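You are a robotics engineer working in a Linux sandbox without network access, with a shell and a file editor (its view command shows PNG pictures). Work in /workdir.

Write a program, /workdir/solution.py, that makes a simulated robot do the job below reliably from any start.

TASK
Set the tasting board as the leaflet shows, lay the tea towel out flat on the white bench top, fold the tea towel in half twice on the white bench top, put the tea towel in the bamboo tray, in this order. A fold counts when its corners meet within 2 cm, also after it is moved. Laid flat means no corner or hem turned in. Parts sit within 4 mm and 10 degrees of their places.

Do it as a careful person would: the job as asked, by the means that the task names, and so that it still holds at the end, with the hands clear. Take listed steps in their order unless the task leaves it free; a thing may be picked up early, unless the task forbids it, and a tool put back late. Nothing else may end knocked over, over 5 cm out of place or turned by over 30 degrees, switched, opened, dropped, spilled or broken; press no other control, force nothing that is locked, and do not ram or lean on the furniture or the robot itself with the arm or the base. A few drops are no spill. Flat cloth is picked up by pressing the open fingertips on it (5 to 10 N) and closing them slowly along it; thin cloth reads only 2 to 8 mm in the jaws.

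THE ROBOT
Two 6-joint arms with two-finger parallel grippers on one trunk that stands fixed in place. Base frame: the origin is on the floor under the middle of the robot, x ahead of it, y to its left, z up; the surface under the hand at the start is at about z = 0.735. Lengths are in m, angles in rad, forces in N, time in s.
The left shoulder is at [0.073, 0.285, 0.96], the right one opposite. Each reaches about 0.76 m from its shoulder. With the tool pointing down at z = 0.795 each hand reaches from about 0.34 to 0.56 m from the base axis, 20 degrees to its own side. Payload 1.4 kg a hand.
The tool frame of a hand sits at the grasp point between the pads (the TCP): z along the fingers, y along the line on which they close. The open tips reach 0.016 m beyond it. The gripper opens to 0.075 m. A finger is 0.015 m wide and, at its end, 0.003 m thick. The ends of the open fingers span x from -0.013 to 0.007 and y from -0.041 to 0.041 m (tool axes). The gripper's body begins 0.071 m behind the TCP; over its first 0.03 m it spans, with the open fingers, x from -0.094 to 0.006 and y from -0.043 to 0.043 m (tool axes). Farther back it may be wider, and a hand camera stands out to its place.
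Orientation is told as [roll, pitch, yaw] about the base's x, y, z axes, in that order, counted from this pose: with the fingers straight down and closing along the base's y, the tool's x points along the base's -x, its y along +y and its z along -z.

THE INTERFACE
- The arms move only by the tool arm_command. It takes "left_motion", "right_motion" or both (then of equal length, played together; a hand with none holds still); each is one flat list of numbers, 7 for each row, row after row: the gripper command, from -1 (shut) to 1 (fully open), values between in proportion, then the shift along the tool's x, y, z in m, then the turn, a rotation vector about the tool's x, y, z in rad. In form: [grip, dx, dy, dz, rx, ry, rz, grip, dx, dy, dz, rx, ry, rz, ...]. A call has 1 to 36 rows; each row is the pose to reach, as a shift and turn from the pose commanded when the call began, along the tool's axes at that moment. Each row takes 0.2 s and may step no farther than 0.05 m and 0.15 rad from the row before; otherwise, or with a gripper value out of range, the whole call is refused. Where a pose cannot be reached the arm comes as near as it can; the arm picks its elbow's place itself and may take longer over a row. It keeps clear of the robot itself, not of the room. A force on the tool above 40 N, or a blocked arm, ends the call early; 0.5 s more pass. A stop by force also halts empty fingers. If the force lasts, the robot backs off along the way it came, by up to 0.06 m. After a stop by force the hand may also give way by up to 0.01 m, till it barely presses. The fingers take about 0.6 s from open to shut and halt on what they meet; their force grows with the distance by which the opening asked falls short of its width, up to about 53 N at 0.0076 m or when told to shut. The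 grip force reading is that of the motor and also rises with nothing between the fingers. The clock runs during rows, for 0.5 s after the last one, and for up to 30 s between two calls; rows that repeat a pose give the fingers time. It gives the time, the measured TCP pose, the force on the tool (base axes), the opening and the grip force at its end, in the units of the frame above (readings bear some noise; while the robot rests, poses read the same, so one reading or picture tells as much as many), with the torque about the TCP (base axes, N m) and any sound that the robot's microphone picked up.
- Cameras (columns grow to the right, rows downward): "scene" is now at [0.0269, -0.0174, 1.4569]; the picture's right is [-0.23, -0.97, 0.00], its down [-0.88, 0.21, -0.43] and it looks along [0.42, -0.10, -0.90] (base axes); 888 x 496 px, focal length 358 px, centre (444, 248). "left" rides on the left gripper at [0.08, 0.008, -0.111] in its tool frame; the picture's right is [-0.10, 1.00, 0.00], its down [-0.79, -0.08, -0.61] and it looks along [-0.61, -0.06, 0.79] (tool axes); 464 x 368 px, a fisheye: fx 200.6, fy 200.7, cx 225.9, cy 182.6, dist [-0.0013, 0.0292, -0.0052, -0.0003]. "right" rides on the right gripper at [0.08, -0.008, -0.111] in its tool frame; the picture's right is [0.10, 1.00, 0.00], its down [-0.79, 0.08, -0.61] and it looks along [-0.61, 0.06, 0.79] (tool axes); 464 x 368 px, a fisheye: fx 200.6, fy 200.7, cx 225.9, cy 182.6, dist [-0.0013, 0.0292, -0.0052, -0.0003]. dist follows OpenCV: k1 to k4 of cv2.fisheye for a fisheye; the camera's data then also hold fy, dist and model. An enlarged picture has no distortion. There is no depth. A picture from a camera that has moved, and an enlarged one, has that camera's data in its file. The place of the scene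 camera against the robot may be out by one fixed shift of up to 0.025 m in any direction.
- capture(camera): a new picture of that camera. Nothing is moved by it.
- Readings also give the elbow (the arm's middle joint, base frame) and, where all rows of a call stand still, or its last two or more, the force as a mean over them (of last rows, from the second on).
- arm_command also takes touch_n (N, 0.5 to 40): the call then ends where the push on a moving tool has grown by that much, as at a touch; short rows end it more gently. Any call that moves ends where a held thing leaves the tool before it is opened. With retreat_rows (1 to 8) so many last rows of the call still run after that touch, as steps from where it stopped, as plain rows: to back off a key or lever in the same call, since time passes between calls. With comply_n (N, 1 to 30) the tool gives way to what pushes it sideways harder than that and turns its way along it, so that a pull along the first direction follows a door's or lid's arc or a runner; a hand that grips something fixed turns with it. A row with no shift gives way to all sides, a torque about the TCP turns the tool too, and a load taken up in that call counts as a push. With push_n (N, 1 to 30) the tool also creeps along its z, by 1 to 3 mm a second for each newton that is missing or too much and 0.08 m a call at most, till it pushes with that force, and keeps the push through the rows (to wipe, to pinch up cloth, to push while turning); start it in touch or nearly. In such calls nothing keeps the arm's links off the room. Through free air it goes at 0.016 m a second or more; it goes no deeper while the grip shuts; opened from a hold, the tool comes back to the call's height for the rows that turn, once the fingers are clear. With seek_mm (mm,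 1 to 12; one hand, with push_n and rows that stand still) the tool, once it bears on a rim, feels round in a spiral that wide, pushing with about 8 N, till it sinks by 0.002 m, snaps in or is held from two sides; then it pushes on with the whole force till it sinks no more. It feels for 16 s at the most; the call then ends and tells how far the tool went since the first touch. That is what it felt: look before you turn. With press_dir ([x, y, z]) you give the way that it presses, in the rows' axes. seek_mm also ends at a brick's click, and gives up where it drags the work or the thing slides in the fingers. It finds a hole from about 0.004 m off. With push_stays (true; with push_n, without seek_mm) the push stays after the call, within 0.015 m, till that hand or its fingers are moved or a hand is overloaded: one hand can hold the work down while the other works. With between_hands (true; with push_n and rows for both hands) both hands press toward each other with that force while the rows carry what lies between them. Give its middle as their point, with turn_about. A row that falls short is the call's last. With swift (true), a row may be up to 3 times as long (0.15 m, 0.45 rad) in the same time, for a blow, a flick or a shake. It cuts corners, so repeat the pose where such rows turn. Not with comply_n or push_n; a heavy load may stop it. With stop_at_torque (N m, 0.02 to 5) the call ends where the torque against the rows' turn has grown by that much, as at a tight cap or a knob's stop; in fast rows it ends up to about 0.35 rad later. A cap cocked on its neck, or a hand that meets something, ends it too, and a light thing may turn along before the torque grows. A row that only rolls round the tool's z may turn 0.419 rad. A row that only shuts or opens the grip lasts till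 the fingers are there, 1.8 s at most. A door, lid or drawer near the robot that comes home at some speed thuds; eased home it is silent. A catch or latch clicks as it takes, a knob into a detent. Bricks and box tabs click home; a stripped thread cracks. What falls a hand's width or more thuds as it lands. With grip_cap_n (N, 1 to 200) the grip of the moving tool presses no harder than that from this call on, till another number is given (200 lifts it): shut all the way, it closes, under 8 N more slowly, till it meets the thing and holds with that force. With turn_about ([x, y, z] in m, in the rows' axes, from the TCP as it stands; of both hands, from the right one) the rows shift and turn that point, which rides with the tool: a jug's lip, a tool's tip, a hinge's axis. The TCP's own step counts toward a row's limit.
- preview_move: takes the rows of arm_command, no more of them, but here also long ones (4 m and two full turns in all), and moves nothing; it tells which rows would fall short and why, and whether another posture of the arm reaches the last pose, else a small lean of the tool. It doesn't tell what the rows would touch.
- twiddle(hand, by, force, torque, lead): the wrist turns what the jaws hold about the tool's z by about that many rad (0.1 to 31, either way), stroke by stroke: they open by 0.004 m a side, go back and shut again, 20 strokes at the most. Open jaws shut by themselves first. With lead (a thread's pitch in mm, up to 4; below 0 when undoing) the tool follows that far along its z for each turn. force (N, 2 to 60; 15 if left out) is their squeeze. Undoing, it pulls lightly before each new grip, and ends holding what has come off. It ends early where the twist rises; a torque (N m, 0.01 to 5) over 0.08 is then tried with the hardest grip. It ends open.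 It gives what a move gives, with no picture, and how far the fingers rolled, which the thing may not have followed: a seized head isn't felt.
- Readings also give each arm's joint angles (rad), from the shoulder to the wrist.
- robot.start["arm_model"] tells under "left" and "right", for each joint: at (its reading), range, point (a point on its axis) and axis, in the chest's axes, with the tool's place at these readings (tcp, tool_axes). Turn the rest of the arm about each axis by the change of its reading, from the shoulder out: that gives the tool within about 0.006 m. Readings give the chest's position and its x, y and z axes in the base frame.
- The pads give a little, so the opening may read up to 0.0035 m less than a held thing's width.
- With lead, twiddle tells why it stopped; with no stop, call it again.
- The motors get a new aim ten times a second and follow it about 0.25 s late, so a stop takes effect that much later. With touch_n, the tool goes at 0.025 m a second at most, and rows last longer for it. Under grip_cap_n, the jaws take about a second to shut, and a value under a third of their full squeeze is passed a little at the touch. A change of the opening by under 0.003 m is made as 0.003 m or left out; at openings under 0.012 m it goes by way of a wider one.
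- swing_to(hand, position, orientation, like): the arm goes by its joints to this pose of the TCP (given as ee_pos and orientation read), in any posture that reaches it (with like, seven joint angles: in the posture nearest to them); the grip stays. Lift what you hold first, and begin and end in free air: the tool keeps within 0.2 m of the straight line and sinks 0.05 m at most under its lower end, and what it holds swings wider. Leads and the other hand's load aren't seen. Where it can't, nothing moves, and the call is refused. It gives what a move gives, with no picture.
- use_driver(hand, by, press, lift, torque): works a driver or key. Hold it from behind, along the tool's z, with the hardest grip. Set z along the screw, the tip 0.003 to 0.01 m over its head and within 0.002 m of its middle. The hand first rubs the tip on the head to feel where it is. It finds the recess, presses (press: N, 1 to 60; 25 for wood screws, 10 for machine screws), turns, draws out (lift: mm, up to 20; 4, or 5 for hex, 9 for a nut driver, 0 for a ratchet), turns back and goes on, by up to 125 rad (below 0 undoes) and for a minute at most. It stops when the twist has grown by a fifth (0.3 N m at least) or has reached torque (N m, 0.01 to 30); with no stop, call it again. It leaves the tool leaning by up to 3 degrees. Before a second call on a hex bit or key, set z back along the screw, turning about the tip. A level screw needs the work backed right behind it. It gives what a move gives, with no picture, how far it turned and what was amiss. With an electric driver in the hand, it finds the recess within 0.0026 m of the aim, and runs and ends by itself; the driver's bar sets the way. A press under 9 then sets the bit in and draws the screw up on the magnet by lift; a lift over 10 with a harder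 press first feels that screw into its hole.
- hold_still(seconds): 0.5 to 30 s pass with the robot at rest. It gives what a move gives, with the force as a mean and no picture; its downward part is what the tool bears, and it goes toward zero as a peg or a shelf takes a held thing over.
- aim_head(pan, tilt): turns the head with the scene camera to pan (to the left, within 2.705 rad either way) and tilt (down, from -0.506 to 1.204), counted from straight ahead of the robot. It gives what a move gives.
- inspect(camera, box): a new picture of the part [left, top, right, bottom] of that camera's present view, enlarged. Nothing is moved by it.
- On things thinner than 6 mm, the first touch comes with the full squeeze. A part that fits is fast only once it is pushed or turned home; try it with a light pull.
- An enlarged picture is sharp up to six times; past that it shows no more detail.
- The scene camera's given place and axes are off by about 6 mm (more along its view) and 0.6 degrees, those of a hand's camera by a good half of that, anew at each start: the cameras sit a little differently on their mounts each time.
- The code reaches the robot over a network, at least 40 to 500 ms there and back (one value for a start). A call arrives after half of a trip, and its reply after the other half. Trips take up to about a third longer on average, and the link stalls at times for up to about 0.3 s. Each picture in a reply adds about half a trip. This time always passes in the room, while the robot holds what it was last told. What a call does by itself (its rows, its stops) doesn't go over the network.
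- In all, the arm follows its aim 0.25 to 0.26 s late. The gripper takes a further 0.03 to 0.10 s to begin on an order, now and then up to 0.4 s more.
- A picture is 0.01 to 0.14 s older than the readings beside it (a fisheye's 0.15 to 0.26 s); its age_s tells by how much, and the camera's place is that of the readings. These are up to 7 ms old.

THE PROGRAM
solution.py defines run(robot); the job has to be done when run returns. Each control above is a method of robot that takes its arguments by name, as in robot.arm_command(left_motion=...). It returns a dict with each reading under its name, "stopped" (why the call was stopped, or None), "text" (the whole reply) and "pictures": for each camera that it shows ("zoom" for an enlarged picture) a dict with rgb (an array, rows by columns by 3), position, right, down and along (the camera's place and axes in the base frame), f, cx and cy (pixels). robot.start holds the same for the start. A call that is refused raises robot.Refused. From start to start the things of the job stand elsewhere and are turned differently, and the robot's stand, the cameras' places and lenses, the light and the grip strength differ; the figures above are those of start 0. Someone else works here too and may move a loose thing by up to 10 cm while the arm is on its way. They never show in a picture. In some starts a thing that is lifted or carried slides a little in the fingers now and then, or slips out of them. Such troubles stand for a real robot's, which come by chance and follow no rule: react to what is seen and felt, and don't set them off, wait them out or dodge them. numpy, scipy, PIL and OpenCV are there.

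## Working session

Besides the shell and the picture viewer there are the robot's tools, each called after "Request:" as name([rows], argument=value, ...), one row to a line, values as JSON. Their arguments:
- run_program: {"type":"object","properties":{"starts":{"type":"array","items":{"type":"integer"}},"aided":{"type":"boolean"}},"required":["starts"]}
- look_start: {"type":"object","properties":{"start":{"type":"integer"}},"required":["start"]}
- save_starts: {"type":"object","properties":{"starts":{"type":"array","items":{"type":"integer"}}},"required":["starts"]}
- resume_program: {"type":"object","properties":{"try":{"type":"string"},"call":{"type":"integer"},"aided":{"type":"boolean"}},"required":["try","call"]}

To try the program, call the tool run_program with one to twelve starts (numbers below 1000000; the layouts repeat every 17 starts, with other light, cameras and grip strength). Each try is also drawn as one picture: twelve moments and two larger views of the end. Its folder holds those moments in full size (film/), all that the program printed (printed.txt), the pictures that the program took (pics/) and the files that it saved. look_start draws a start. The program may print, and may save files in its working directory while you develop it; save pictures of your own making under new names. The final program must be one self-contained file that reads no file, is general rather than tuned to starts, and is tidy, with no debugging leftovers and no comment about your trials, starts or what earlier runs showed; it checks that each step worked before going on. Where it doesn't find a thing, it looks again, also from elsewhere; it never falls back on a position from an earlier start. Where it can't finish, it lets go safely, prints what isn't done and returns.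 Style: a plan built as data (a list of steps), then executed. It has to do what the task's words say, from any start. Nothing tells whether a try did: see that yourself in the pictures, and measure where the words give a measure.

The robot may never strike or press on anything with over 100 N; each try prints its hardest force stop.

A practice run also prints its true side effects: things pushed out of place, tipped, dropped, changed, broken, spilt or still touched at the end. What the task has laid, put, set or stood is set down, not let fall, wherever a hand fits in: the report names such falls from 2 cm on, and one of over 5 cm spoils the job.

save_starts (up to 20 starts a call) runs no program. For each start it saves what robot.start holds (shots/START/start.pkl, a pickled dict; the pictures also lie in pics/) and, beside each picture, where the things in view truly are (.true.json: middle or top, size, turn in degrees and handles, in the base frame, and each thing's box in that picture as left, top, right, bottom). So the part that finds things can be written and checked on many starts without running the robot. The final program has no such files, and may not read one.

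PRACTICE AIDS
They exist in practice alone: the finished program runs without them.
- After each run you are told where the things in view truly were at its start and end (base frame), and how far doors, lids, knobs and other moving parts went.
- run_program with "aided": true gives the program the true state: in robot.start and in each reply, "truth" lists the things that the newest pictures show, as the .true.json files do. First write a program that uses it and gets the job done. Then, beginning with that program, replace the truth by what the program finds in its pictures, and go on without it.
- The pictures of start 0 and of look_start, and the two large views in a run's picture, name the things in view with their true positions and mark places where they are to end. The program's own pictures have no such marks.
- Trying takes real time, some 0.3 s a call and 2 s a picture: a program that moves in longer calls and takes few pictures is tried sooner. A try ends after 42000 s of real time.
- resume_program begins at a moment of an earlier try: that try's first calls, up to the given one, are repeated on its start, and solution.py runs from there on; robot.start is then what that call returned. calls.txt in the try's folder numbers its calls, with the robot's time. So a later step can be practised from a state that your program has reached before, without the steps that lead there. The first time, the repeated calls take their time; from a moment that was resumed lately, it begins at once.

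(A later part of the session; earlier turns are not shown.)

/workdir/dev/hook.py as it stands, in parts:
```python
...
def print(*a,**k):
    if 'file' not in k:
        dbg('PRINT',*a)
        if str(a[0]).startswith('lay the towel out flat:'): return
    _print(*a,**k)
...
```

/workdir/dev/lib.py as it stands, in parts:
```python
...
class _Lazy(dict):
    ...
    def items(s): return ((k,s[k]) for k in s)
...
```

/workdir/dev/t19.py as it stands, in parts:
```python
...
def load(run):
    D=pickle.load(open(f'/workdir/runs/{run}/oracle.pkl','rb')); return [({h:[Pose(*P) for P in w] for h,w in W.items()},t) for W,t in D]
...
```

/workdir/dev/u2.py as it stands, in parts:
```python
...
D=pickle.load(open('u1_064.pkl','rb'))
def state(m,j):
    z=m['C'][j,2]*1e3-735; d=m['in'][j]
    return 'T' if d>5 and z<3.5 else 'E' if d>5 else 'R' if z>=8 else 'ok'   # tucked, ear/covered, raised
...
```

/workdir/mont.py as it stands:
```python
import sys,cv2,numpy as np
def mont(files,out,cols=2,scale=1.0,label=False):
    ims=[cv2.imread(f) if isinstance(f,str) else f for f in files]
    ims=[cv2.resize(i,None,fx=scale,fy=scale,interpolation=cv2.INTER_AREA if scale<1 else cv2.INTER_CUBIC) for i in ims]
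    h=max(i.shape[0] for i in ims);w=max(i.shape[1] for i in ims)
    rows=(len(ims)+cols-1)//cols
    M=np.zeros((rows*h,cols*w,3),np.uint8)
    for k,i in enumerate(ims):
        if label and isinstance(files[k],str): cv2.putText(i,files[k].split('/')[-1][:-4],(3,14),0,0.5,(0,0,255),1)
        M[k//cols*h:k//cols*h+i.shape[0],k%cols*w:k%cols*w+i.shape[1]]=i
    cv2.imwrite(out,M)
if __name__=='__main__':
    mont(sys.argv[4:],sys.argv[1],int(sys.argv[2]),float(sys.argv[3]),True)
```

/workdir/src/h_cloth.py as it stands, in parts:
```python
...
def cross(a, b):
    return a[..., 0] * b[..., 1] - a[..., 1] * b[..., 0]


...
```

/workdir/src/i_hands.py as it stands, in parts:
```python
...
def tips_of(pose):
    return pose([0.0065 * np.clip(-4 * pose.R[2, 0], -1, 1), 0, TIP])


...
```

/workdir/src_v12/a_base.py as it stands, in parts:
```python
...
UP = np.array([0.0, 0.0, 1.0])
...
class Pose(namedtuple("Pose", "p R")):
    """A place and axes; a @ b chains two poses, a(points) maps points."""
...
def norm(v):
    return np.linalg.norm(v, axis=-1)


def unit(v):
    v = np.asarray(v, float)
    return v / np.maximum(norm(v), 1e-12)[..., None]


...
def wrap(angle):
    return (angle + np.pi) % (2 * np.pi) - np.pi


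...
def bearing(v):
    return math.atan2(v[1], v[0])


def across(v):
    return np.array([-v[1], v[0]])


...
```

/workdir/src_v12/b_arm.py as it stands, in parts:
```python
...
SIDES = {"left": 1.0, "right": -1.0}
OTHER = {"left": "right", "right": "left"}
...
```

```bash
cd /workdir/dev; cat > u3.py <<'E'
from u2 import *
from collections import Counter
rows=[];T=Counter()
for name,M in D.items():
    I=[i for i,m in enumerate(M) if m['tag']=='look']
    for a,b in zip(I,I[1:]):
        S=M[a+1:b]; tags=[m['tag'] for m in S]
        if tags!=['pressed','stroked','ironed','crimp','crimp','crimp'] or 'in' not in M[a] or 'in' not in M[b]: continue
        h=min(SIDES,key=lambda h:S[1]['tools'][h][0][2]); P,Q=[Pose(*S[i]['tools'][h]) for i in(0,1)]; s=np.sign((Q.p-P.p)@P.R[:,1]); o=s*unit(P.R[:2,1])
        j=np.argmin(norm(M[a]['S'][:,:2]-tips_of(Q)[:2]-0.036*o))
        def rel(m):
            X=Pose(*m['tools'][h]); v=m['S'][j]-tips_of(X); return [v[:2]@o*1e3-m['w'][h]*500,v[:2]@across(o)*1e3,m['S'][j,2]*1e3-735]
        T[state(M[a],j),state(M[b],j)]+=1
        rows.append((name[-3:],M[a]['n'],h[0],j,state(M[a],j),state(M[b],j),M[a]['in'][j],M[a]['C'][j,2]*1e3-735,M[b]['in'][j],M[b]['C'][j,2]*1e3-735,[rel(m) for m in S[1:]]))
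print(sorted(T.items()))
f=lambda v:','.join('%d'%x for x in v)
for r in sorted([r for r in rows if r[4] in sys.argv[1].split(',')],key=lambda r:r[4:6]): print(*r[:6],'in%d z%d>in%d z%d'%r[6:10],*[f(v) for v in r[10]])
E
python3 u3.py R,E | head -90
```

```text
[(('E', 'E'), 3), (('E', 'R'), 8), (('E', 'T'), 1), (('E', 'ok'), 2), (('R', 'E'), 1), (('R', 'R'), 47), (('R', 'ok'), 26), (('T', 'E'), 1), (('T', 'T'), 37), (('T', 'ok'), 8), (('ok', 'T'), 3), (('ok', 'ok'), 46)]
240 2275 l 3 E E in9 z10>in10 z9 22,0,9 27,0,9 27,0,9 30,-1,9 28,0,9
241 2427 r 3 E E in5 z10>in5 z10 19,3,10 21,3,10 27,3,10 35,1,10 23,2,10
247 1806 r 3 E E in6 z4>in8 z5 -30,-3,2 -22,-2,3 -17,0,5 -9,1,9 -23,0,5
240 2169 r 1 E R in5 z18>in3 z18 -17,-7,17 -14,-7,17 -10,-12,17 -4,-10,20 -10,-10,18
240 2335 l 3 E R in9 z9>in0 z16 10,12,5 12,12,4 12,10,5 15,10,6 12,11,5
240 2656 r 1 E R in10 z22>in-1 z15 6,-10,7 7,-10,1 6,-10,1 11,-9,1 6,-10,1
240 2772 l 3 E R in9 z12>in-1 z14 3,5,0 4,4,0 4,5,0 8,3,0 4,5,0
241 2450 r 1 E R in6 z18>in-1 z12 -1,-3,3 0,-3,0 -1,-4,0 2,-4,0 -1,-3,0
241 2550 l 3 E R in12 z14>in0 z10 2,-1,0 4,-1,0 3,-1,0 6,-2,0 3,-1,0
242 2761 l 1 E R in22 z10>in-1 z17 11,3,7 12,4,6 9,6,10 12,6,10 9,5,10
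247 2421 l 3 E R in7 z11>in0 z14 0,10,7 3,9,2 6,5,1 8,9,2 6,6,1
242 2784 r 2 E T in13 z4>in7 z1 -42,-26,3 -30,-25,4 -22,-25,3 -7,-27,3 -17,-25,3
243 1701 l 3 E ok in11 z15>in-1 z1 17,-7,3 16,-9,1 17,-9,1 25,-9,1 16,-10,1
248 1288 l 1 E ok in5 z17>in0 z7 4,0,1 5,0,0 4,0,0 7,0,0 3,0,0
240 2490 l 3 R E in4 z18>in9 z19 -19,10,18 -12,13,19 -13,14,17 -3,14,21 -11,14,18
238 743 r 3 R R in-6 z19>in-4 z20 19,-11,20 21,-11,19 22,-10,20 23,-8,20 22,-11,20
238 766 r 2 R R in0 z14>in-2 z14 7,10,0 9,10,0 9,11,0 12,10,0 8,10,0
238 1044 r 0 R R in-1 z12>in-1 z13 -2,-4,1 -2,-5,0 -2,-4,0 0,-7,0 -1,-5,0
238 1621 r 3 R R in-3 z10>in-5 z10 40,-12,11 42,-12,11 41,-12,11 43,-10,11 42,-12,11
238 1671 r 3 R R in-3 z11>in-6 z10 15,-9,10 16,-9,10 15,-8,10 17,-6,10 15,-8,10
238 1882 r 3 R R in-6 z11>in-7 z11 37,-11,14 37,-11,14 39,-10,14 40,-9,14 38,-11,14
238 2135 r 3 R R in-4 z13>in-8 z12 15,-5,11 17,-6,10 16,-6,10 18,-4,11 17,-5,10
238 2376 r 3 R R in-5 z11>in-5 z11 34,-10,16 36,-9,16 37,-9,16 39,-8,15 36,-9,16
238 2437 l 3 R R in-4 z12>in-5 z10 1,-5,11 2,-3,10 3,-4,10 6,-5,10 0,-3,10
238 2470 l 1 R R in0 z12>in-2 z9 7,7,2 8,7,0 8,8,0 11,8,0 8,7,0
238 2693 r 3 R R in-3 z14>in-5 z11 14,-13,12 18,-13,10 18,-12,10 20,-11,10 18,-12,10
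238 2751 l 3 R R in-4 z11>in-8 z10 4,0,11 6,0,10 4,0,10 5,0,9 3,1,9
238 3098 r 0 R R in-4 z13>in-3 z10 -9,-17,10 -1,-17,11 0,-21,15 6,-24,18 2,-22,17
239 1170 r 3 R R in1 z12>in-2 z11 10,-5,1 6,-6,1 1,-7,1 6,-6,1 -3,-4,1
239 2062 l 2 R R in0 z19>in0 z14 -14,9,14 -9,9,14 -2,5,14 0,6,18 -3,6,17
239 2242 l 1 R R in-1 z12>in-1 z11 -15,10,12 -9,11,12 -6,10,13 0,13,4 -8,12,10
239 2314 l 2 R R in0 z23>in-2 z16 -18,16,14 -2,8,12 -3,10,16 -2,10,16 -7,9,16
239 2481 l 1 R R in-2 z22>in-1 z15 11,11,1 11,12,2 10,11,1 14,10,2 11,11,1
240 2696 r 1 R R in0 z16>in-1 z15 4,-8,2 6,-7,0 6,-8,0 11,-8,0 6,-8,0
240 2826 l 3 R R in3 z18>in3 z19 5,1,20 7,0,19 7,1,18 10,2,18 6,3,18
241 1224 l 0 R R in-2 z11>in-1 z12 0,12,6 2,11,9 6,12,5 6,18,1 4,17,1
242 917 l 3 R R in0 z13>in-2 z11 9,5,1 10,5,0 9,4,0 12,6,0 8,4,0
242 1832 r 3 R R in3 z13>in-1 z10 1,-2,1 4,-2,3 5,0,3 7,-3,3 5,0,3
242 3062 l 1 R R in-1 z23>in-2 z13 6,13,1 9,13,1 10,13,1 13,14,2 9,14,1
243 1837 r 3 R R in-1 z14>in-1 z16 -24,-11,14 -18,-11,14 -8,-8,14 -5,-6,15 -12,-5,15
243 3017 l 3 R R in1 z11>in-1 z10 3,4,1 3,5,0 3,4,0 5,6,0 3,5,0
243 3195 l 3 R R in1 z13>in-1 z15 -21,13,13 -16,16,13 -2,16,14 0,18,13 -1,15,15
244 857 r 3 R R in-2 z20>in-1 z19 6,1,19 8,1,19 8,1,20 10,0,20 7,1,20
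244 1087 r 3 R R in0 z20>in-2 z14 9,-3,1 10,-3,0 9,-3,0 13,-5,0 8,-4,0
244 1660 r 1 R R in0 z11>in0 z8 3,-3,1 4,-3,0 3,-4,0 7,-3,0 3,-3,0
247 2038 r 1 R R in-1 z18>in-2 z14 -12,-12,19 -6,-12,18 -8,-15,17 0,-18,9 -4,-21,10
247 2204 l 3 R R in3 z15>in0 z14 2,8,1 6,5,0 6,4,0 8,7,0 7,2,0
247 2300 r 1 R R in1 z18>in-2 z12 5,0,1 6,0,0 4,-2,0 6,-2,0 3,-5,0
247 2558 r 1 R R in0 z10>in-2 z10 2,-4,0 2,-4,0 1,-5,0 5,-5,0 1,-4,0
247 2697 l 3 R R in2 z12>in0 z10 5,8,2 7,7,0 8,4,0 12,5,0 7,2,0
247 2831 r 1 R R in4 z13>in-2 z9 -1,1,2 0,1,0 -3,-3,0 0,-2,0 -3,-4,0
247 2852 l 0 R R in-1 z16>in0 z8 5,9,2 7,10,0 7,7,0 8,9,0 6,7,0
247 3010 l 3 R R in3 z13>in0 z15 -10,12,14 -4,10,14 -4,6,14 0,9,13 -1,6,13
247 3083 r 2 R R in0 z18>in-2 z9 7,1,1 8,0,0 7,0,0 8,1,0 7,1,0
248 365 r 3 R R in-2 z30>in-2 z9 5,4,1 6,4,0 7,4,0 10,3,0 5,3,0
248 1611 l 3 R R in0 z12>in-1 z10 7,-2,0 7,-1,0 6,-2,0 10,0,0 7,-1,0
248 2582 l 0 R R in-2 z16>in-2 z15 -12,0,14 -6,0,12 -5,0,12 -2,7,15 -4,5,15
248 2787 l 1 R R in0 z11>in-1 z8 1,5,1 2,6,0 2,5,0 3,6,0 1,5,0
249 751 l 1 R R in3 z14>in1 z16 -14,2,17 -4,1,17 -10,0,17 -8,0,14 -11,-2,15
249 961 l 1 R R in3 z16>in0 z20 -13,6,19 -2,6,18 -7,5,20 -4,7,19 -7,4,19
249 1151 l 1 R R in1 z12>in0 z17 -9,10,15 -1,10,15 -6,4,18 -3,8,18 -6,2,17
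249 1352 l 1 R R in3 z16>in-2 z9 6,11,1 8,11,1 8,10,1 9,12,1 7,11,1
239 552 l 1 R ok in0 z16>in-1 z1 7,4,1 9,4,0 8,4,0 12,5,0 7,4,0
239 2163 l 1 R ok in0 z9>in-1 z6 -3,0,2 -2,1,0 -2,1,0 0,0,0 -3,1,0
241 1514 l 0 R ok in0 z14>in-1 z3 3,9,1 4,9,0 4,9,0 7,10,0 5,8,0
241 2491 r 1 R ok in-1 z13>in-1 z6 2,3,0 3,3,0 3,3,0 7,3,0 2,2,0
241 2569 l 3 R ok in0 z10>in0 z7 3,0,0 4,0,0 4,0,0 7,0,0 4,0,0
241 2913 r 1 R ok in-1 z15>in-1 z1 2,6,1 4,5,0 3,6,0 7,6,0 3,6,0
243 583 r 3 R ok in-1 z29>in-1 z3 3,-4,1 4,-4,0 3,-5,0 7,-4,0 3,-5,0
243 926 r 1 R ok in-1 z19>in-24 z1 3,2,1 5,1,0 3,1,0 7,1,0 3,2,0
243 2676 l 3 R ok in1 z20>in0 z6 4,2,1 5,3,0 5,2,0 6,4,0 5,3,0
244 882 r 1 R ok in0 z18>in0 z6 0,1,2 0,1,0 0,1,0 3,2,0 0,0,0
244 2159 l 3 R ok in-2 z8>in-2 z6 -6,17,6 -4,17,5 3,14,5 12,14,4 7,13,5
244 2374 l 1 R ok in-1 z11>in-1 z1 0,7,1 1,7,0 1,7,0 4,6,0 0,7,0
244 2573 r 1 R ok in0 z8>in-2 z1 12,-3,1 13,-3,1 13,-2,1 15,-4,1 13,-3,1
244 2592 l 0 R ok in-2 z15>in-2 z6 9,0,0 10,0,0 9,0,0 12,1,0 9,0,0
245 711 r 1 R ok in-1 z19>in-1 z1 6,1,1 8,2,0 7,2,0 11,1,0 7,2,0
245 1430 r 3 R ok in0 z15>in0 z5 7,13,1 9,14,0 9,13,0 11,13,1 7,13,1
245 1484 r 0 R ok in0 z30>in0 z7 11,-6,1 12,-6,0 12,-6,0 12,-5,0 9,-5,0
245 2260 l 3 R ok in-2 z16>in0 z1 7,7,1 9,7,0 8,6,0 12,7,0 8,7,0
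248 835 l 1 R ok in1 z12>in-1 z7 3,0,1 3,0,0 3,1,0 6,2,0 3,1,0
248 1491 l 2 R ok in0 z16>in0 z2 1,-9,1 1,-9,1 1,-8,1 2,-10,0 0,-8,1
248 2682 l 3 R ok in0 z15>in-1 z1 1,1,1 2,1,0 1,1,0 4,1,0 0,1,0
249 1716 l 1 R ok in0 z14>in0 z6 -2,14,5 -1,13,1 0,12,1 1,14,1 -2,14,1
249 1942 l 1 R ok in0 z20>in0 z6 3,10,6 6,10,1 7,8,0 11,7,0 7,7,0
249 2594 r 3 R ok in-1 z21>in-1 z6 9,-2,1 11,-1,0 10,-2,0 14,-3,0 10,-1,0
249 3143 l 3 R ok in0 z15>in-1 z1 0,0,1 1,0,0 0,0,0 4,0,0 0,0,0
249 3288 r 3 R ok in0 z18>in-1 z1 5,0,1 7,0,0 7,0,0 9,-1,0 6,0,0
```

```bash
cd /workdir/dev; cat > u4.py <<'E'
from lib import *
# fold-2 pinch analysis: corners along (u) and across (v) relative to the loose-side tips
f=lambda v:','.join('%d'%round(x) for x in v)
for d in sorted(glob.glob('/workdir/runs/'+sys.argv[1]+'*')):
    try: M=pickle.load(open(d+'/marks.pkl','rb'))
    except Exception: continue
    for i,m in enumerate(M):
        if m['tag']!='gathered' or len(M)<i+9 or M[i+2]['tag']!='lifted' or M[i+8]['tag']!='look': continue
        P=M[i-1]; h=max(SIDES,key=lambda h:P['w'][h]); T={k:tips_of(Pose(*P['tools'][k])) for k in SIDES}; v=unit((T[h]-T[OTHER[h]])[:2]); u=across(v)*np.sign(across(v)[0])
        o=np.argsort(P['C'][:,:2]@u); o=list(o[:2][np.argsort(-P['C'][o[:2],2])])+list(o[2:][np.argsort(P['C'][o[2:],2])])
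        U=lambda m:(m['C'][o,:2]-tips_of(Pose(*m['tools'][h]))[:2])@u*1e3
        Vv=lambda m:(m['C'][o,:2]-tips_of(Pose(*m['tools'][h]))[:2])@v*1e3
        E=M[i+8]['C'][o]; L=M[i+5]; v2=unit((L['tools'][h][0]-L['tools'][OTHER[h]][0])[:2]); u2=across(v2)*np.sign(across(v2)[0]); e=(E-E.mean(0))*1e3
        dh=[(M[i+1]['tools'][k][0]-P['tools'][k][0])[:2]@u*1e3 for k in(h,OTHER[h])]
        print(d[-3:],m['n'],'u',f(U(P)),'v',f(Vv(P)),'| shut',f(U(M[i+1])),'v',f(Vv(M[i+1])),'hand',f(dh),'w%.1f,%.1f'%(M[i+1]['w'][h]*1e3,M[i+1]['w'][OTHER[h]]*1e3),'| hung v',f(Vv(M[i+3])),'| end u',f(e[:,:2]@u2),'v',f(e[:,:2]@v2),'z',f(E[:,2]*1e3-735))
E
python3 u4.py 064
```

```text
240 760 u -131,-150,140,147 v -4,1,10,9 | shut -99,-115,106,111 v 13,26,31,30 hand 1,3 w3.9,4.3 | hung v -3,10,6,6 | end u -20,6,7,7 v -11,3,4,3 z 1,1,2,8
241 731 u -147,-142,146,144 v 14,14,9,14 | shut -114,-111,112,90 v 29,28,27,34 hand 3,1 w3.5,3.4 | hung v 7,8,5,13 | end u 0,4,8,-11 v -6,-1,1,6 z 1,3,10,12
241 2005 u -142,-147,142,147 v 9,10,10,11 | shut -107,-114,111,114 v 30,34,31,32 hand 1,0 w3.8,2.2 | hung v 8,24,7,3 | end u -10,2,5,3 v 5,8,-5,-8 z 1,2,5,9
241 3115 u -146,-143,146,149 v 6,7,13,11 | shut -110,-105,114,116 v 32,31,31,28 hand -1,1 w4.5,2.2 | hung v 12,-1,6,5 | end u -2,-1,3,-1 v 9,-4,-1,-4 z 3,1,5,21
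242 1122 u -147,-130,138,126 v 21,5,27,21 | shut -112,-101,97,82 v 44,26,54,45 hand 1,3 w4.3,2.7 | hung v 37,14,20,33 | end u -1,6,14,-19 v 6,-11,4,1 z 1,11,21,22
243 1260 u -133,-149,142,149 v 8,12,8,4 | shut -101,-116,108,112 v 23,31,32,28 hand -1,0 w3.6,2.2 | hung v 6,15,3,1 | end u -21,-2,12,11 v -1,5,-3,-1 z 5,5,2,9
243 2328 u -155,-146,138,135 v 2,6,18,18 | shut -119,-116,106,102 v 19,21,37,37 hand -2,3 w4.3,4.0 | hung v 12,8,10,10 | end u -3,6,5,-8 v 3,-5,-1,2 z 6,1,1,9
244 577 u -143,-143,147,146 v 16,19,24,25 | shut -113,-114,116,115 v 31,34,39,40 hand 0,1 w6.1,3.9 | hung v 16,16,11,20 | end u -18,4,10,4 v 3,-3,-3,3 z 1,1,1,1
244 1236 u -150,-137,152,131 v 8,19,23,14 | shut -113,-111,109,91 v 34,36,53,40 hand 3,3 w3.6,3.2 | hung v 26,25,35,34 | end u 4,11,6,-21 v -2,-7,8,0 z 3,4,7,24
244 1811 u -147,-145,147,134 v 14,12,23,18 | shut -114,-113,115,104 v 38,35,42,33 hand 1,0 w4.5,3.7 | hung v 28,18,26,18 | end u -5,6,4,-5 v 6,-2,3,-6 z 1,4,6,25
244 2765 u -148,-140,141,136 v 18,20,32,32 | shut -113,-111,108,102 v 37,36,51,49 hand 0,2 w3.7,3.7 | hung v 28,24,27,27 | end u -5,2,4,-1 v 3,-1,2,-3 z 1,1,5,11
245 1076 u -161,-160,125,130 v 14,14,16,15 | shut -128,-127,89,99 v 29,29,35,37 hand 0,2 w4.2,4.2 | hung v 15,14,20,22 | end u -17,4,16,-3 v 9,7,2,-18 z 10,6,5,5
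245 2834 u -160,-161,112,126 v -1,7,17,18 | shut -130,-131,79,92 v 16,26,30,33 hand 2,2 w3.5,3.8 | hung v -1,16,10,14 | end u -7,4,1,3 v -23,7,7,8 z 1,9,10,11
247 619 u -163,-148,133,145 v 12,9,11,-2 | shut -119,-121,93,111 v 41,29,36,23 hand 2,0 w4.0,3.0 | hung v 29,10,34,-7 | end u -10,4,-16,22 v 9,-6,13,-16 z 1,2,1,6
248 525 u -134,-145,147,152 v 10,16,13,16 | shut -97,-105,118,120 v 41,49,30,31 hand 2,-2 w4.0,4.2 | hung v 8,9,21,25 | end u -9,10,6,-8 v -16,-19,15,21 z 1,1,1,2
248 994 u -137,-134,148,141 v 17,12,25,20 | shut -101,-99,116,83 v 39,35,40,39 hand -1,-2 w4.8,3.0 | hung v 23,17,21,16 | end u -4,4,8,-8 v 2,-3,3,-2 z 1,3,6,20
248 1780 u -143,-142,149,139 v 10,8,20,15 | shut -101,-107,118,107 v 38,34,36,30 hand 0,1 w4.2,4.0 | hung v 27,8,24,21 | end u -8,12,6,-10 v 8,-10,3,-1 z 2,2,6,18
249 1512 u -144,-141,149,134 v 15,16,15,9 | shut -109,-106,113,100 v 34,36,40,31 hand 0,2 w4.6,3.3 | hung v 13,11,12,4 | end u -2,5,4,-7 v 5,2,3,-10 z 3,3,9,24
249 2225 u -139,-144,145,150 v 10,12,20,19 | shut -100,-105,104,109 v 37,41,44,44 hand 2,2 w4.3,2.4 | hung v 25,33,26,24 | end u -7,1,4,3 v 2,3,-3,-3 z 5,7,6,12
249 2749 u -139,-142,142,146 v 14,21,20,19 | shut -111,-114,107,111 v 25,32,34,34 hand 0,3 w4.6,1.9 | hung v 12,24,-4,-2 | end u -10,5,5,0 v 10,13,-13,-10 z 1,1,12,19
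249 3453 u -128,-144,146,155 v 12,16,20,14 | shut -101,-121,114,118 v 21,24,35,34 hand 2,4 w3.5,3.9 | hung v 12,4,14,18 | end u -6,14,-4,-4 v -1,-8,4,5 z 4,5,2,6
```

```bash
cd /workdir/dev; cat > u5.py <<'E'
from lib import *
# fold 1: shear (diagonal difference) against the result
f=lambda v:','.join('%d'%round(x) for x in v)
for d in sorted(glob.glob('/workdir/runs/'+sys.argv[1]+'*')):
    try: M=pickle.load(open(d+'/marks.pkl','rb'))
    except Exception: continue
    for i,m in enumerate(M[:-8]):
        if [x['tag'] for x in M[i:i+9]]!=['pressed','shut','lifted','hung','ready','laid','opened','out','look']: continue
        P=m['C']; o=np.argsort(P[:,0]); o=list(o[:2][np.argsort(P[o[:2],1])])+list(o[2:][np.argsort(P[o[2:],1])]); P=P[o]*1e3; E=M[i+8]['C'][o]*1e3; H=M[i+3]['C'][o]*1e3
        print(d[-3:],m['n'],'diag %3d'%(norm((P[0]-P[3])[:2])-norm((P[1]-P[2])[:2])),'len',f([norm(P[0]-P[2]),norm(P[1]-P[3])]),'z',f(P[:,2]-735),'=> R',f(E[0]-E[2]),'L',f(E[1]-E[3]))
E
python3 u5.py 064
```

```text
238 3163 diag  -8 len 280,280 z 10,5,10,14 => R 10,8,-22 L 8,2,-15
239 1222 diag  10 len 279,276 z 6,11,11,5 => R 4,-15,-12 L -10,-15,-2
239 2682 diag   4 len 288,280 z 5,1,1,3 => R 3,-4,-2 L 12,-5,-1
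240 652 diag -23 len 289,277 z 1,1,1,13 => R -1,7,-2 L 3,19,-13
241 623 diag  -1 len 295,293 z 1,1,1,6 => R -1,5,-1 L -5,1,-1
241 1584 diag   0 len 290,279 z 1,5,1,4 => R -2,-6,-1 L 8,-4,-15
241 1851 diag  14 len 283,284 z 1,9,1,5 => R 1,-4,-2 L 1,-7,-7
241 2993 diag  14 len 279,285 z 6,1,1,9 => R -1,-2,0 L 0,-3,-15
242 967 diag -20 len 291,287 z 9,7,9,11 => R -18,18,-4 L 5,11,-13
242 2449 diag -14 len 281,286 z 1,5,6,6 => R -1,0,-11 L 3,8,-2
243 1161 diag  29 len 284,271 z 5,1,3,12 => R 5,-15,-3 L 5,-7,-14
243 2213 diag -14 len 284,292 z 1,4,1,1 => R -3,11,0 L 0,2,-3
244 474 diag   0 len 287,278 z 2,2,1,2 => R -1,-1,-1 L 2,-1,-4
244 1137 diag  20 len 286,292 z 1,6,14,1 => R 12,-19,-19 L 14,-10,0
244 1712 diag  22 len 278,282 z 6,8,12,1 => R 7,-12,-20 L -2,-3,-2
244 2657 diag  16 len 281,284 z 2,1,1,6 => R 0,-6,-6 L 1,-8,-6
245 976 diag   3 len 294,295 z 3,2,1,7 => R -2,-6,0 L -1,0,-7
245 2721 diag -21 len 284,280 z 2,5,1,17 => R -1,13,0 L 8,1,-17
247 520 diag   8 len 281,288 z 1,1,1,1 => R -14,-13,0 L -3,-15,0
248 426 diag  19 len 289,288 z 1,3,9,1 => R 5,-11,-20 L -4,-5,-1
248 889 diag  -6 len 293,285 z 8,1,15,7 => R -5,3,-12 L 4,8,-11
248 1668 diag -21 len 274,288 z 6,4,1,11 => R -2,1,-1 L 5,9,-12
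248 2858 diag -23 len 280,282 z 11,6,1,8 => R -7,6,-1 L 6,7,-14
249 1411 diag -15 len 293,277 z 1,1,1,9 => R 0,3,-1 L 7,13,-15
249 2123 diag  12 len 289,289 z 6,11,1,1 => R 3,-5,-2 L 1,-6,-6
249 2648 diag  13 len 286,284 z 1,2,6,8 => R 6,-3,-13 L 1,-5,-11
249 3349 diag  19 len 286,288 z 4,10,1,1 => R 3,-16,-2 L 6,-8,-5
```

```bash
cd /workdir/dev; cat > u6.py <<'E'
from lib import *
# tray transfer: corners behind the fingertips (u) and across (v), by layer
f=lambda v:','.join('%d'%round(x) for x in v)
for d in sorted(glob.glob('/workdir/runs/'+sys.argv[1]+'*')):
    try: M=pickle.load(open(d+'/marks.pkl','rb'))
    except Exception: continue
    for i,m in enumerate(M):
        if m['tag']=='gathered':
            P=M[i-1]; o=np.argsort(P['C'][:,0]); o=list(o[:2][np.argsort(-P['C'][o[:2],2])])+list(o[2:][np.argsort(P['C'][o[2:],2])])
        if [x['tag'] for x in M[i:i+9]]!=['down','round','round','round','shut','laid','opened','out','look']: continue
        def uv(m,k):
            X=Pose(*k['tools']['left']); u=unit(X.R[:2,1]); e=(m['C'][o,:2]-tips_of(X)[:2])*1e3; u=u*np.sign((e@u).mean()); v=across(u)*np.sign((e@across(u)).mean()); return 'u '+f(e@u)+' v '+f(e@v)
        print(d[-3:],m['n'],uv(m,m),'| shut',uv(M[i+4],M[i+4]),'w%.1f>%.1f'%(M[i+4]['w']['left']*1e3,M[i+5]['w']['left']*1e3),'| laid',uv(M[i+5],M[i+5]),'| end',uv(M[i+8],M[i+5]),'z',f(M[i+8]['C'][o,2]*1e3-739))
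E
python3 u6.py 064; grep -h -A12 "lengthwise" ../runs/064_start241/dbg.txt | grep -E "lengthwise|slide|STOP|PRINT" | sed -n 5,22p | cut -c1-200
```

```text
240 826 u 136,161,162,162 v 48,59,60,59 | shut u 116,142,142,141 v 51,63,63,62 w5.5>5.5 | laid u 123,128,127,126 v 76,73,73,73 | end u 123,128,126,125 v 77,73,74,74 z 1,2,4,8
241 795 u 149,154,159,142 v 62,65,66,77 | shut u 133,139,138,118 v 64,68,66,73 w3.8>2.2 | laid u 139,141,138,121 v 45,45,40,53 | end u 145,146,143,127 v 43,43,38,53 z 1,3,14,13
241 2071 u 146,160,153,151 v 76,78,65,65 | shut u 113,126,119,113 v 81,84,69,67 w2.9>2.9 | laid u 122,137,125,120 v 49,48,32,34 | end u 125,140,127,121 v 48,47,31,35 z 1,3,6,10
243 1351 u 111,129,141,141 v 77,79,68,71 | shut u 87,105,119,138 v 78,81,72,66 w2.5>2.5 | laid u 92,115,130,147 v 44,34,31,26 | end u 96,118,133,150 v 44,33,30,25 z 2,1,1,4
243 2392 u 143,151,150,138 v 84,76,79,84 | shut u 130,138,137,116 v 80,70,75,82 w1.8>1.8 | laid u 141,142,141,114 v 56,50,52,66 | end u 141,143,142,115 v 56,49,52,67 z 4,3,5,8
244 641 u 127,148,154,151 v 64,53,53,59 | shut u 100,120,125,121 v 65,55,55,60 w3.7>3.6 | laid u 84,101,102,102 v 92,90,89,91 | end u 83,101,102,103 v 93,90,89,90 z 1,1,2,3
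244 1302 u 153,158,156,129 v 51,44,59,59 | shut u 128,134,131,102 v 58,51,65,63 w8.3>8.4 | laid u 111,118,114,82 v 95,89,103,93 | end u 46,53,50,18 v 75,70,83,72 z 3,5,9,25
244 1877 u 137,147,146,135 v 76,67,71,63 | shut u 131,140,140,128 v 76,67,71,63 w4.0>4.0 | laid u 124,130,129,120 v 92,85,89,78 | end u 124,130,129,120 v 92,85,89,78 z 1,5,7,21
244 2831 u 138,145,147,142 v 78,73,76,71 | shut u 114,121,123,117 v 76,71,74,70 w3.4>3.4 | laid u 102,106,107,102 v 100,96,99,93 | end u 102,106,107,102 v 100,96,99,93 z 1,2,5,9
245 2898 u 141,160,157,160 v 24,49,49,50 | shut u 120,137,134,136 v 23,49,49,48 w3.8>3.8 | laid u 137,136,131,133 v 46,46,47,47 | end u 137,137,132,134 v 46,46,47,47 z 1,7,7,9
248 1058 u 150,156,162,145 v 69,63,66,65 | shut u 136,141,147,130 v 68,62,65,63 w5.0>4.8 | laid u 151,153,157,142 v 16,8,12,13 | end u 153,155,160,145 v 16,8,11,12 z 1,3,8,19
248 1844 u 142,159,155,136 v 82,62,76,76 | shut u 114,134,128,107 v 90,71,83,75 w4.0>3.6 | laid u 135,151,148,123 v 46,23,37,37 | end u 135,151,149,123 v 46,23,37,37 z 1,4,8,22
249 1576 u 151,157,156,142 v 64,61,61,50 | shut u 135,141,141,115 v 69,66,64,49 w3.7>3.7 | laid u 139,143,143,114 v 59,55,50,37 | end u 139,143,144,118 v 59,55,50,40 z 3,4,9,25
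249 2289 u 143,152,151,151 v 71,72,66,66 | shut u 116,123,124,124 v 73,74,68,67 w3.3>3.3 | laid u 124,127,127,128 v 53,54,48,48 | end u 125,128,128,128 v 53,54,48,48 z 4,6,7,13
249 3521 u 149,168,153,153 v 59,48,63,64 | shut u 130,148,134,133 v 62,50,66,66 w3.2>3.3 | laid u 138,149,136,135 v 42,30,47,49 | end u 138,149,137,135 v 42,30,47,49 z 1,8,1,6
 691  909.6 SIDE turn_lengthwise right 0.62
1629 2394.3 STEP turn the towel lengthwise
1633 2400.1 lengthwise (0.0, 0.0) 0.3
1633 2400.1 slide left 1.9272 -1.3034 [0.48  0.057] [0.45  0.054 0.752] 0.0342
1644 2421.9 PRINT turn_le  0.51 [ 6 17] n1644 t4000
1652 2439.0 SIDE turn_lengthwise right 0.62
1661 2446.7 lengthwise (0.0, 0.0) 0.3
1661 2446.7 slide left 1.9839 -0.6104 [0.442 0.079] [0.45  0.055 0.752] -0.6588
1672 2467.5 PRINT fold the towel in half again: the towel had to be moved within reach
1681 2476.3 lengthwise (0.0, 0.0) 0.3
1681 2476.3 slide left 1.9588 -0.414 [0.444 0.076] [0.45  0.055 0.752] -0.8723
1692 2496.3 PRINT fold the towel in half again: the towel had to be moved within reach
1701 2505.0 lengthwise (0.0, 0.0) 0.3
1701 2505.0 slide left 1.9586 -0.4092 [0.443 0.076] [0.45  0.055 0.752] -0.8739
1712 2525.6 PRINT fold the towel in half again: the towel had to be moved within reach
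1714 2527.7 PRINT fold_ag FAILED 0.51 [ 5 17] n1714 t4135
1896 2821.3 STEP turn the towel lengthwise
1900 2827.1 lengthwise (0.0, 0.0) 0.3
```

```bash
cd /workdir; sed -n 95,304p src/b_arm.py
```

```text
    Poses are as the scene camera has the room; readings and aims are as the robot has them."""

    def __init__(self, robot):
        self.robot = robot
        self.state = dict(robot.start)
        self.aim = {hand: self.reading(hand) for hand in SIDES}
        self.opening = {hand: self.width(hand) for hand in SIDES}
        self.drag = {hand: np.zeros(6) for hand in SIDES}
        self.offset = {hand: np.zeros(3) for hand in SIDES}
        self.twist = {hand: np.zeros(3) for hand in SIDES}
        self.friction = {hand: JOINT_DRAG for hand in SIDES}
        self.unsure = set()  # the hands whose aims the robot may have changed
        self.camera_shift = {camera: np.zeros(3) for camera in ("scene", *SIDES)}

    def call(self, tool, **arguments):
        try:
            reply = getattr(self.robot, tool)(**arguments)
        except self.robot.Refused as refusal:
            raise Trouble(f"{tool} was refused: {refusal}") from None
        self.state.update(reply)
        return reply

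    def reading(self, hand):
        turn = Rotation.from_euler("xyz", self.state[hand + "_orientation"]).as_matrix()
        return Pose(np.array(self.state[hand + "_ee_pos"], float), turn @ TOOL_DOWN)

    def wrist_error(self, hand, reading):
        return rot(self.twist[hand] @ wrist_axes(hand, reading))

    def pose(self, hand):
        reading = self.reading(hand)
        return Pose(reading.p + self.offset[hand], self.wrist_error(hand, reading) @ reading.R)

    def as_read(self, hand, pose):
        reading = pose
        for _ in range(2):
            reading = Pose(pose.p - self.offset[hand], self.wrist_error(hand, reading).T @ pose.R)
        return reading

    def slack(self, hand, pose):
        pose = self.as_read(hand, pose)
        return min(slack(hand, pose), (body_gap(hand, pose) - 0.012) / 0.015)

    def gap(self, poses, balls):
        """The room that the arms leave each other in these poses, truly and as the robot has them."""
        return min(arms_gap(poses, balls), arms_gap({hand: self.as_read(hand, poses[hand]) for hand in SIDES}, balls))

    def can_go(self, routes):
        """Whether the robot would take the hands through these poses together."""
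        legs, motions = max(map(len, routes.values())), {}
        for hand, way in routes.items():
            poses = [way[min(leg, len(way) - 1)] for leg in np.unique(np.linspace(0, legs - 1, 36).round().astype(int))]
            turn, rows = np.zeros(3), []
            for step in (self.aim[hand].inverse() @ self.as_read(hand, pose) for pose in poses):
                short = rotvec(step.R)
                turn = min(short, short - 2 * np.pi * unit(short), key=lambda each: norm(each - turn))
                rows += [0.0, *step.p, *turn]
            motions[hand + "_motion"] = floats(rows)
        try:
            text = self.robot.preview_move(**motions)["text"]
            dbg("PREVIEW", text[:300] if "fall short" in text else "ok")
            return "fall short" not in text
        except self.robot.Refused:
            return True

    def width(self, hand):
        return self.state[hand + "_gripper_width"]

    def elbow_up(self, hand):
        """Whether the arm stands in the posture that the moves here reckon with."""
        angles = np.delete(self.state[hand + "_joint angles"], 2)
        return np.abs(angles - joints_for(hand, self.reading(hand))).max() < 0.15

    def lead(self, hand):
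        return joints_for(hand, self.aim[hand]) - joints_for(hand, self.reading(hand))

    def view(self, camera, picture, white=None):
        view = View(picture, white, self.camera_shift[camera])
        if camera in SIDES:
            view.pose = self.pose(camera) @ self.reading(camera).inverse() @ view.pose
        return view

    def look(self, camera):
        if camera in SIDES:
            self.call("hold_still", seconds=0.5)
        return self.view(camera, self.call("capture", camera=camera)["pictures"][camera])

    def zoom(self, camera, view, points):
        reply = self.call("inspect", camera=camera, box=view.box_round(points))
        return self.view(camera, reply["pictures"]["zoom"], view.white)

    def shift_camera(self, camera, views, by):
        """Corrects a camera's given place, for these views and from now on."""
        self.camera_shift[camera] = self.camera_shift[camera] + views[0].pose.R.T @ by
        for view in views:
            view.pose = view.pose.shifted(by)

    def register(self, hand, views, seen, known):
        """Corrects a hand's pose and its camera's views so that a thing seen by it is where it is known to be."""
        change = known @ seen.inverse()
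        tool, reading = change @ self.pose(hand), self.reading(hand)
        self.offset[hand] = tool.p - reading.p
        self.twist[hand] = np.linalg.solve(wrist_axes(hand, reading).T, rotvec(tool.R @ reading.R.T))
        for view in views:
            view.pose = change @ view.pose

    def swing(self, hand, pose):
        pose = self.as_read(hand, pose)
        angles = Rotation.from_matrix(pose.R @ TOOL_DOWN).as_euler("xyz")
        like = np.insert(joints_for(hand, pose), 2, 0.0)
        reply = self.call("swing_to", hand=hand, position=floats(pose.p), orientation=floats(angles), like=floats(like))
        self.aim[hand] = self.reading(hand) if reply["stopped"] else pose
        self.drag[hand] = np.clip(self.lead(hand), -JOINT_DRAG, JOINT_DRAG)
        if reply["stopped"]:
            raise Stopped(reply["stopped"])
        self.unsure.discard(hand)

    def play(self, rows, **options):
        """Sends rows of (aim, opening) to one hand or both; goes on past a row that the robot misses by a little."""
        shortfalls = 0
        while any(rows.values()):
            motions = {}
            for hand in rows:
                steps = [(self.aim[hand].inverse() @ aim, opening) for aim, opening in rows[hand][:36]]
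                motions[hand + "_motion"] = floats(
                    v for step, opening in steps
                    for v in (np.clip(2 * opening / FULL_OPENING - 1, -1, 1), *step.p, *rotvec(step.R)))
            reply = self.call("arm_command", **motions, **options)
            short = {hand: (int(row), float(by), float(angle or 0)) for hand, row, by, angle in FALLS_SHORT.findall(reply["text"])}
            count, shortfalls = min([len(steps)] + [row for row, _, _ in short.values()]), shortfalls + bool(short)
            failure = reply["stopped"] or next((f"the {hand} hand's way is out of reach" for hand, (_, by, angle) in short.items()
                                                if by > 0.012 or angle > 0.12 or shortfalls > 8), None)
            for hand in rows:
                before = rows[hand][count - 2][0] if count > 1 else self.aim[hand]
                aim, self.opening[hand] = rows[hand][count - 1]
                if hand in short:
                    aim = aim.toward(before, min(short[hand][1] / max(norm(aim.p - before.p), 1e-4), 1.0))
                self.aim[hand] = self.reading(hand) if failure else aim
            if failure or short:
                self.unsure.update(rows)
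            if failure:
                raise Stopped(failure)
            rows = self.spaced({hand: each[count:] for hand, each in rows.items()}, options.get("swift", False))

    def move(self, routes, opening=None, pace=0.03, turn=0.11, press=0.0, then_press=0.0):
        """Takes hands from where they are through poses; they may press down all the way, or at its end.

        The pace, in m a row, may be given for each leg."""
        legs = range(max(map(len, routes.values())))
        paces = np.broadcast_to(pace, len(legs))
        routes = {hand: [self.reading(hand)] + [self.as_read(hand, way[min(leg, len(way) - 1)]) for leg in legs]
                  for hand, way in routes.items()}
        counts = [max(rows_between(*way[leg:leg + 2], paces[leg], turn) for way in routes.values()) for leg in legs]
        rows = {}
        for hand, way in routes.items():
            poses = [way[leg].toward(way[leg + 1], (k + 1) / counts[leg]) for leg in legs for k in range(counts[leg])]
            q, drag, aims = joints_for(hand, way[0]), self.drag[hand], []
            for pose in poses:
                last, q = q, joints_for(hand, pose)
                drag = np.clip(drag + 8 * (q - last), -JOINT_DRAG, JOINT_DRAG)
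                aims.append(self.ahead(hand, pose, drag + wind_up(hand, q, -press * UP) if press else drag))
            if then_press:
                aims.append(self.ahead(hand, poses[-1], drag + wind_up(hand, q, -then_press * UP)))
            self.drag[hand] = drag
            goal = self.opening[hand] if opening is None else opening
            rows[hand] = list(zip(aims, np.linspace(self.opening[hand], goal, len(aims) + 1)[1:]))
        swift = bool(paces.max() > 0.05)
        self.play(self.spaced(rows, swift), **({"swift": True} if swift else {}))

    @staticmethod
    def ahead(hand, pose, lead):
        """The aim that lies ahead of a pose by these joint angles."""
        q = joints_for(hand, pose)
        return arm_at(hand, q + lead)[0] @ (arm_at(hand, q)[0].inverse() @ pose)

    def spaced(self, rows, swift=False):
        """The rows, with more put in where a step would be too long."""
        result, last = {hand: [] for hand in rows}, {hand: self.aim[hand] for hand in rows}
        longest = np.array([0.049, 0.148]) * (3 if swift else 1)
        for row in zip(*rows.values()):
            count = max(rows_between(last[hand], aim, *longest) for hand, (aim, _) in zip(rows, row))
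            for hand, (aim, opening) in zip(rows, row):
                result[hand] += [(last[hand].toward(aim, (k + 1) / count), opening) for k in range(count)]
                last[hand] = aim
        return result

    def settle(self, hand, pose, sink=False, press=0.0):
        """Backs a hand off and brings it down onto a pose close by; with sink, it only goes on down, and may press.

        Each joint turns the same way every time, so that its friction and play repeat."""
        pose = self.as_read(hand, pose)
        rise = joints_for(hand, pose.shifted(0.007 * UP)) - joints_for(hand, pose)
        way = np.where(rise < -1e-5, -1.0, 1.0)
        lead, back = -way * self.friction[hand], rise + 0.006 * way
        if sink:
            aims = [self.ahead(hand, self.reading(hand).toward(pose, share), lead) for share in (0.25, 0.5, 0.75, 1)]
            if press:
                aims.append(self.ahead(hand, pose, lead + wind_up(hand, joints_for(hand, pose), -press * UP)))
        else:
            leads = [back + 1.5 * way * JOINT_DRAG] * 2 + [lead + share * back for share in (1, 0.6, 0.3, 0)]
            aims = [self.ahead(hand, pose, each) for each in leads]
        self.play(self.spaced({hand: [(aim, self.opening[hand]) for aim in aims]}))
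        self.drag[hand] = -way * JOINT_DRAG
        if not sink:
            felt = np.clip(-way * self.lead(hand), -0.03, 0.045)
            self.friction[hand] = 0.35 * self.friction[hand] + 0.65 * felt

    def grip(self, hands, opening, rows=1, **options):
        self.play({hand: [(self.aim[hand], w) for w in np.linspace(self.opening[hand], opening, rows + 1)[1:]]
                   for hand in hands}, **options)
```

```bash
cd /workdir/dev; cat >> lib.py <<'E'
def calls(name):
    f=open(f'/workdir/data/{name}/calls.pks','rb'); C={}
    while True:
        try: c=pickle.load(f); C[c['n']]=c
        except Exception: return C
E
cat > u7.py <<'E'
from lib import *
rows=[]
for d in sorted(glob.glob('/workdir/runs/'+sys.argv[1]+'*')):
    try: M=pickle.load(open(d+'/marks.pkl','rb')); C=calls(d.split('/')[-1])
    except Exception: continue
    ns=np.array(list(C))
    for i,m in enumerate(M):
        if m['tag']!='slid': continue
        P=M[i-1]; h=min(SIDES,key=lambda h:P['tools'][h][0][2]); A,B=Pose(*P['tools'][h]),Pose(*m['tools'][h]); turn=wrap(bearing(B.R[:,1])-bearing(A.R[:,1]))
        j=np.argmax(norm(P['C']-A.p)); k=np.argmax(norm(P['C']-P['C'][j]))
        if norm(P['C'][j]-P['C'][k])<0.2 or abs(turn)<0.3: continue
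        got=wrap(bearing(m['C'][j]-m['C'][k])-bearing(P['C'][j]-P['C'][k])); s=[]
        for x,T in((P,A),(m,B)):
            c=C[ns[ns<=x['n']].max()]; st=c['st']; ax=unit(np.cross(T.R[:,1],UP)); F=np.array(st[h+'_contact_force']); Mo=np.array(st[h+'_moment'])
            s+=[T.R[2,1],Mo@ax,F[2]]
        rows.append((got/turn,d[-3:]+h[0],m['n'],turn,math.acos(-A.R[2,2]),*s))
for r in sorted(rows): print('%.2f %s %d turn %.2f lean %.2f | tilt %.3f M %.2f F %.0f | tilt %.3f M %.2f F %.0f'%r)
E
python3 u7.py 064
```

```text
-0.00 241l 1691 turn -0.47 lean 0.02 | tilt -0.015 M -0.25 F 8 | tilt -0.033 M -0.29 F 8
0.06 241l 1711 turn -0.47 lean 0.01 | tilt -0.008 M -0.30 F 9 | tilt -0.039 M -0.39 F 9
0.11 238r 3273 turn 0.32 lean 0.00 | tilt 0.004 M 0.37 F 10 | tilt 0.052 M 0.26 F 7
0.14 238r 3253 turn 0.37 lean 0.01 | tilt 0.010 M 0.29 F 10 | tilt 0.010 M 0.12 F 5
0.23 241l 1958 turn -0.31 lean 0.01 | tilt -0.007 M -0.28 F 8 | tilt -0.026 M -0.31 F 8
0.32 241l 1671 turn -0.70 lean 0.01 | tilt -0.008 M -0.30 F 10 | tilt -0.017 M -0.22 F 7
0.37 241l 3082 turn -0.50 lean 0.02 | tilt -0.016 M -0.29 F 9 | tilt -0.026 M -0.28 F 8
0.38 241l 1938 turn -0.51 lean 0.01 | tilt -0.008 M -0.31 F 10 | tilt -0.017 M -0.24 F 7
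0.39 242l 2508 turn -1.80 lean 0.25 | tilt -0.003 M 0.10 F 10 | tilt 0.020 M -0.17 F 6
0.46 241l 1643 turn -1.49 lean 0.12 | tilt -0.003 M -0.37 F 10 | tilt 0.003 M -0.23 F 7
0.57 241l 1910 turn -1.49 lean 0.12 | tilt -0.009 M -0.30 F 10 | tilt 0.007 M -0.34 F 7
0.57 241l 3054 turn -1.51 lean 0.12 | tilt -0.005 M -0.24 F 9 | tilt 0.004 M -0.28 F 7
0.59 242l 1029 turn -1.79 lean 0.12 | tilt 0.003 M 0.42 F 10 | tilt 0.011 M -0.23 F 6
0.60 249l 2707 turn -1.80 lean 0.24 | tilt -0.004 M -0.01 F 9 | tilt 0.017 M -0.30 F 10
0.64 240r 711 turn 1.78 lean 0.25 | tilt -0.001 M -0.10 F 9 | tilt -0.020 M 0.25 F 9
0.69 238r 3223 turn 1.85 lean 0.01 | tilt 0.005 M -0.23 F 8 | tilt 0.001 M 0.29 F 7
0.73 243l 1219 turn -1.55 lean 0.01 | tilt -0.006 M -0.04 F 10 | tilt 0.009 M -0.28 F 6
0.75 244r 2716 turn 1.81 lean 0.25 | tilt 0.002 M -0.26 F 8 | tilt 0.010 M 0.18 F 5
0.80 245r 2780 turn 1.87 lean 0.13 | tilt 0.002 M -0.28 F 9 | tilt -0.013 M 0.31 F 5
0.88 249l 1470 turn -1.80 lean 0.24 | tilt -0.012 M -0.09 F 6 | tilt 0.010 M -0.23 F 9
0.88 248l 484 turn -1.70 lean 0.01 | tilt -0.007 M -0.10 F 9 | tilt -0.001 M -0.29 F 8
0.91 249l 2185 turn -1.82 lean 0.24 | tilt -0.006 M 0.09 F 9 | tilt 0.014 M -0.28 F 8
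0.93 244r 533 turn 1.79 lean 0.25 | tilt 0.001 M -0.01 F 9 | tilt 0.001 M 0.31 F 8
0.94 249l 3408 turn -1.80 lean 0.25 | tilt -0.002 M -0.07 F 9 | tilt 0.028 M -0.13 F 9
0.94 244r 1196 turn 1.66 lean 0.25 | tilt 0.005 M 0.19 F 10 | tilt -0.010 M -0.02 F 8
0.94 239r 2740 turn 1.39 lean 0.12 | tilt -0.001 M -0.14 F 11 | tilt -0.026 M 0.13 F 7
0.94 244r 1771 turn 1.80 lean 0.24 | tilt -0.006 M 0.23 F 7 | tilt -0.015 M 0.01 F 6
0.95 241l 682 turn -1.49 lean 0.12 | tilt -0.009 M -0.14 F 8 | tilt 0.012 M -0.13 F 7
0.95 245r 1035 turn 1.86 lean 0.12 | tilt 0.006 M -0.07 F 10 | tilt -0.015 M 0.19 F 7
0.96 248l 947 turn -1.73 lean 0.00 | tilt -0.000 M 0.29 F 13 | tilt -0.007 M -0.23 F 7
0.98 247r 579 turn 1.74 lean 0.01 | tilt 0.004 M 0.20 F 9 | tilt -0.001 M 0.40 F 7
0.98 243l 2274 turn -1.55 lean 0.00 | tilt -0.003 M -0.07 F 11 | tilt 0.015 M -0.34 F 7
0.98 248l 1729 turn -1.75 lean 0.00 | tilt -0.002 M -0.16 F 10 | tilt 0.003 M -0.10 F 5
```

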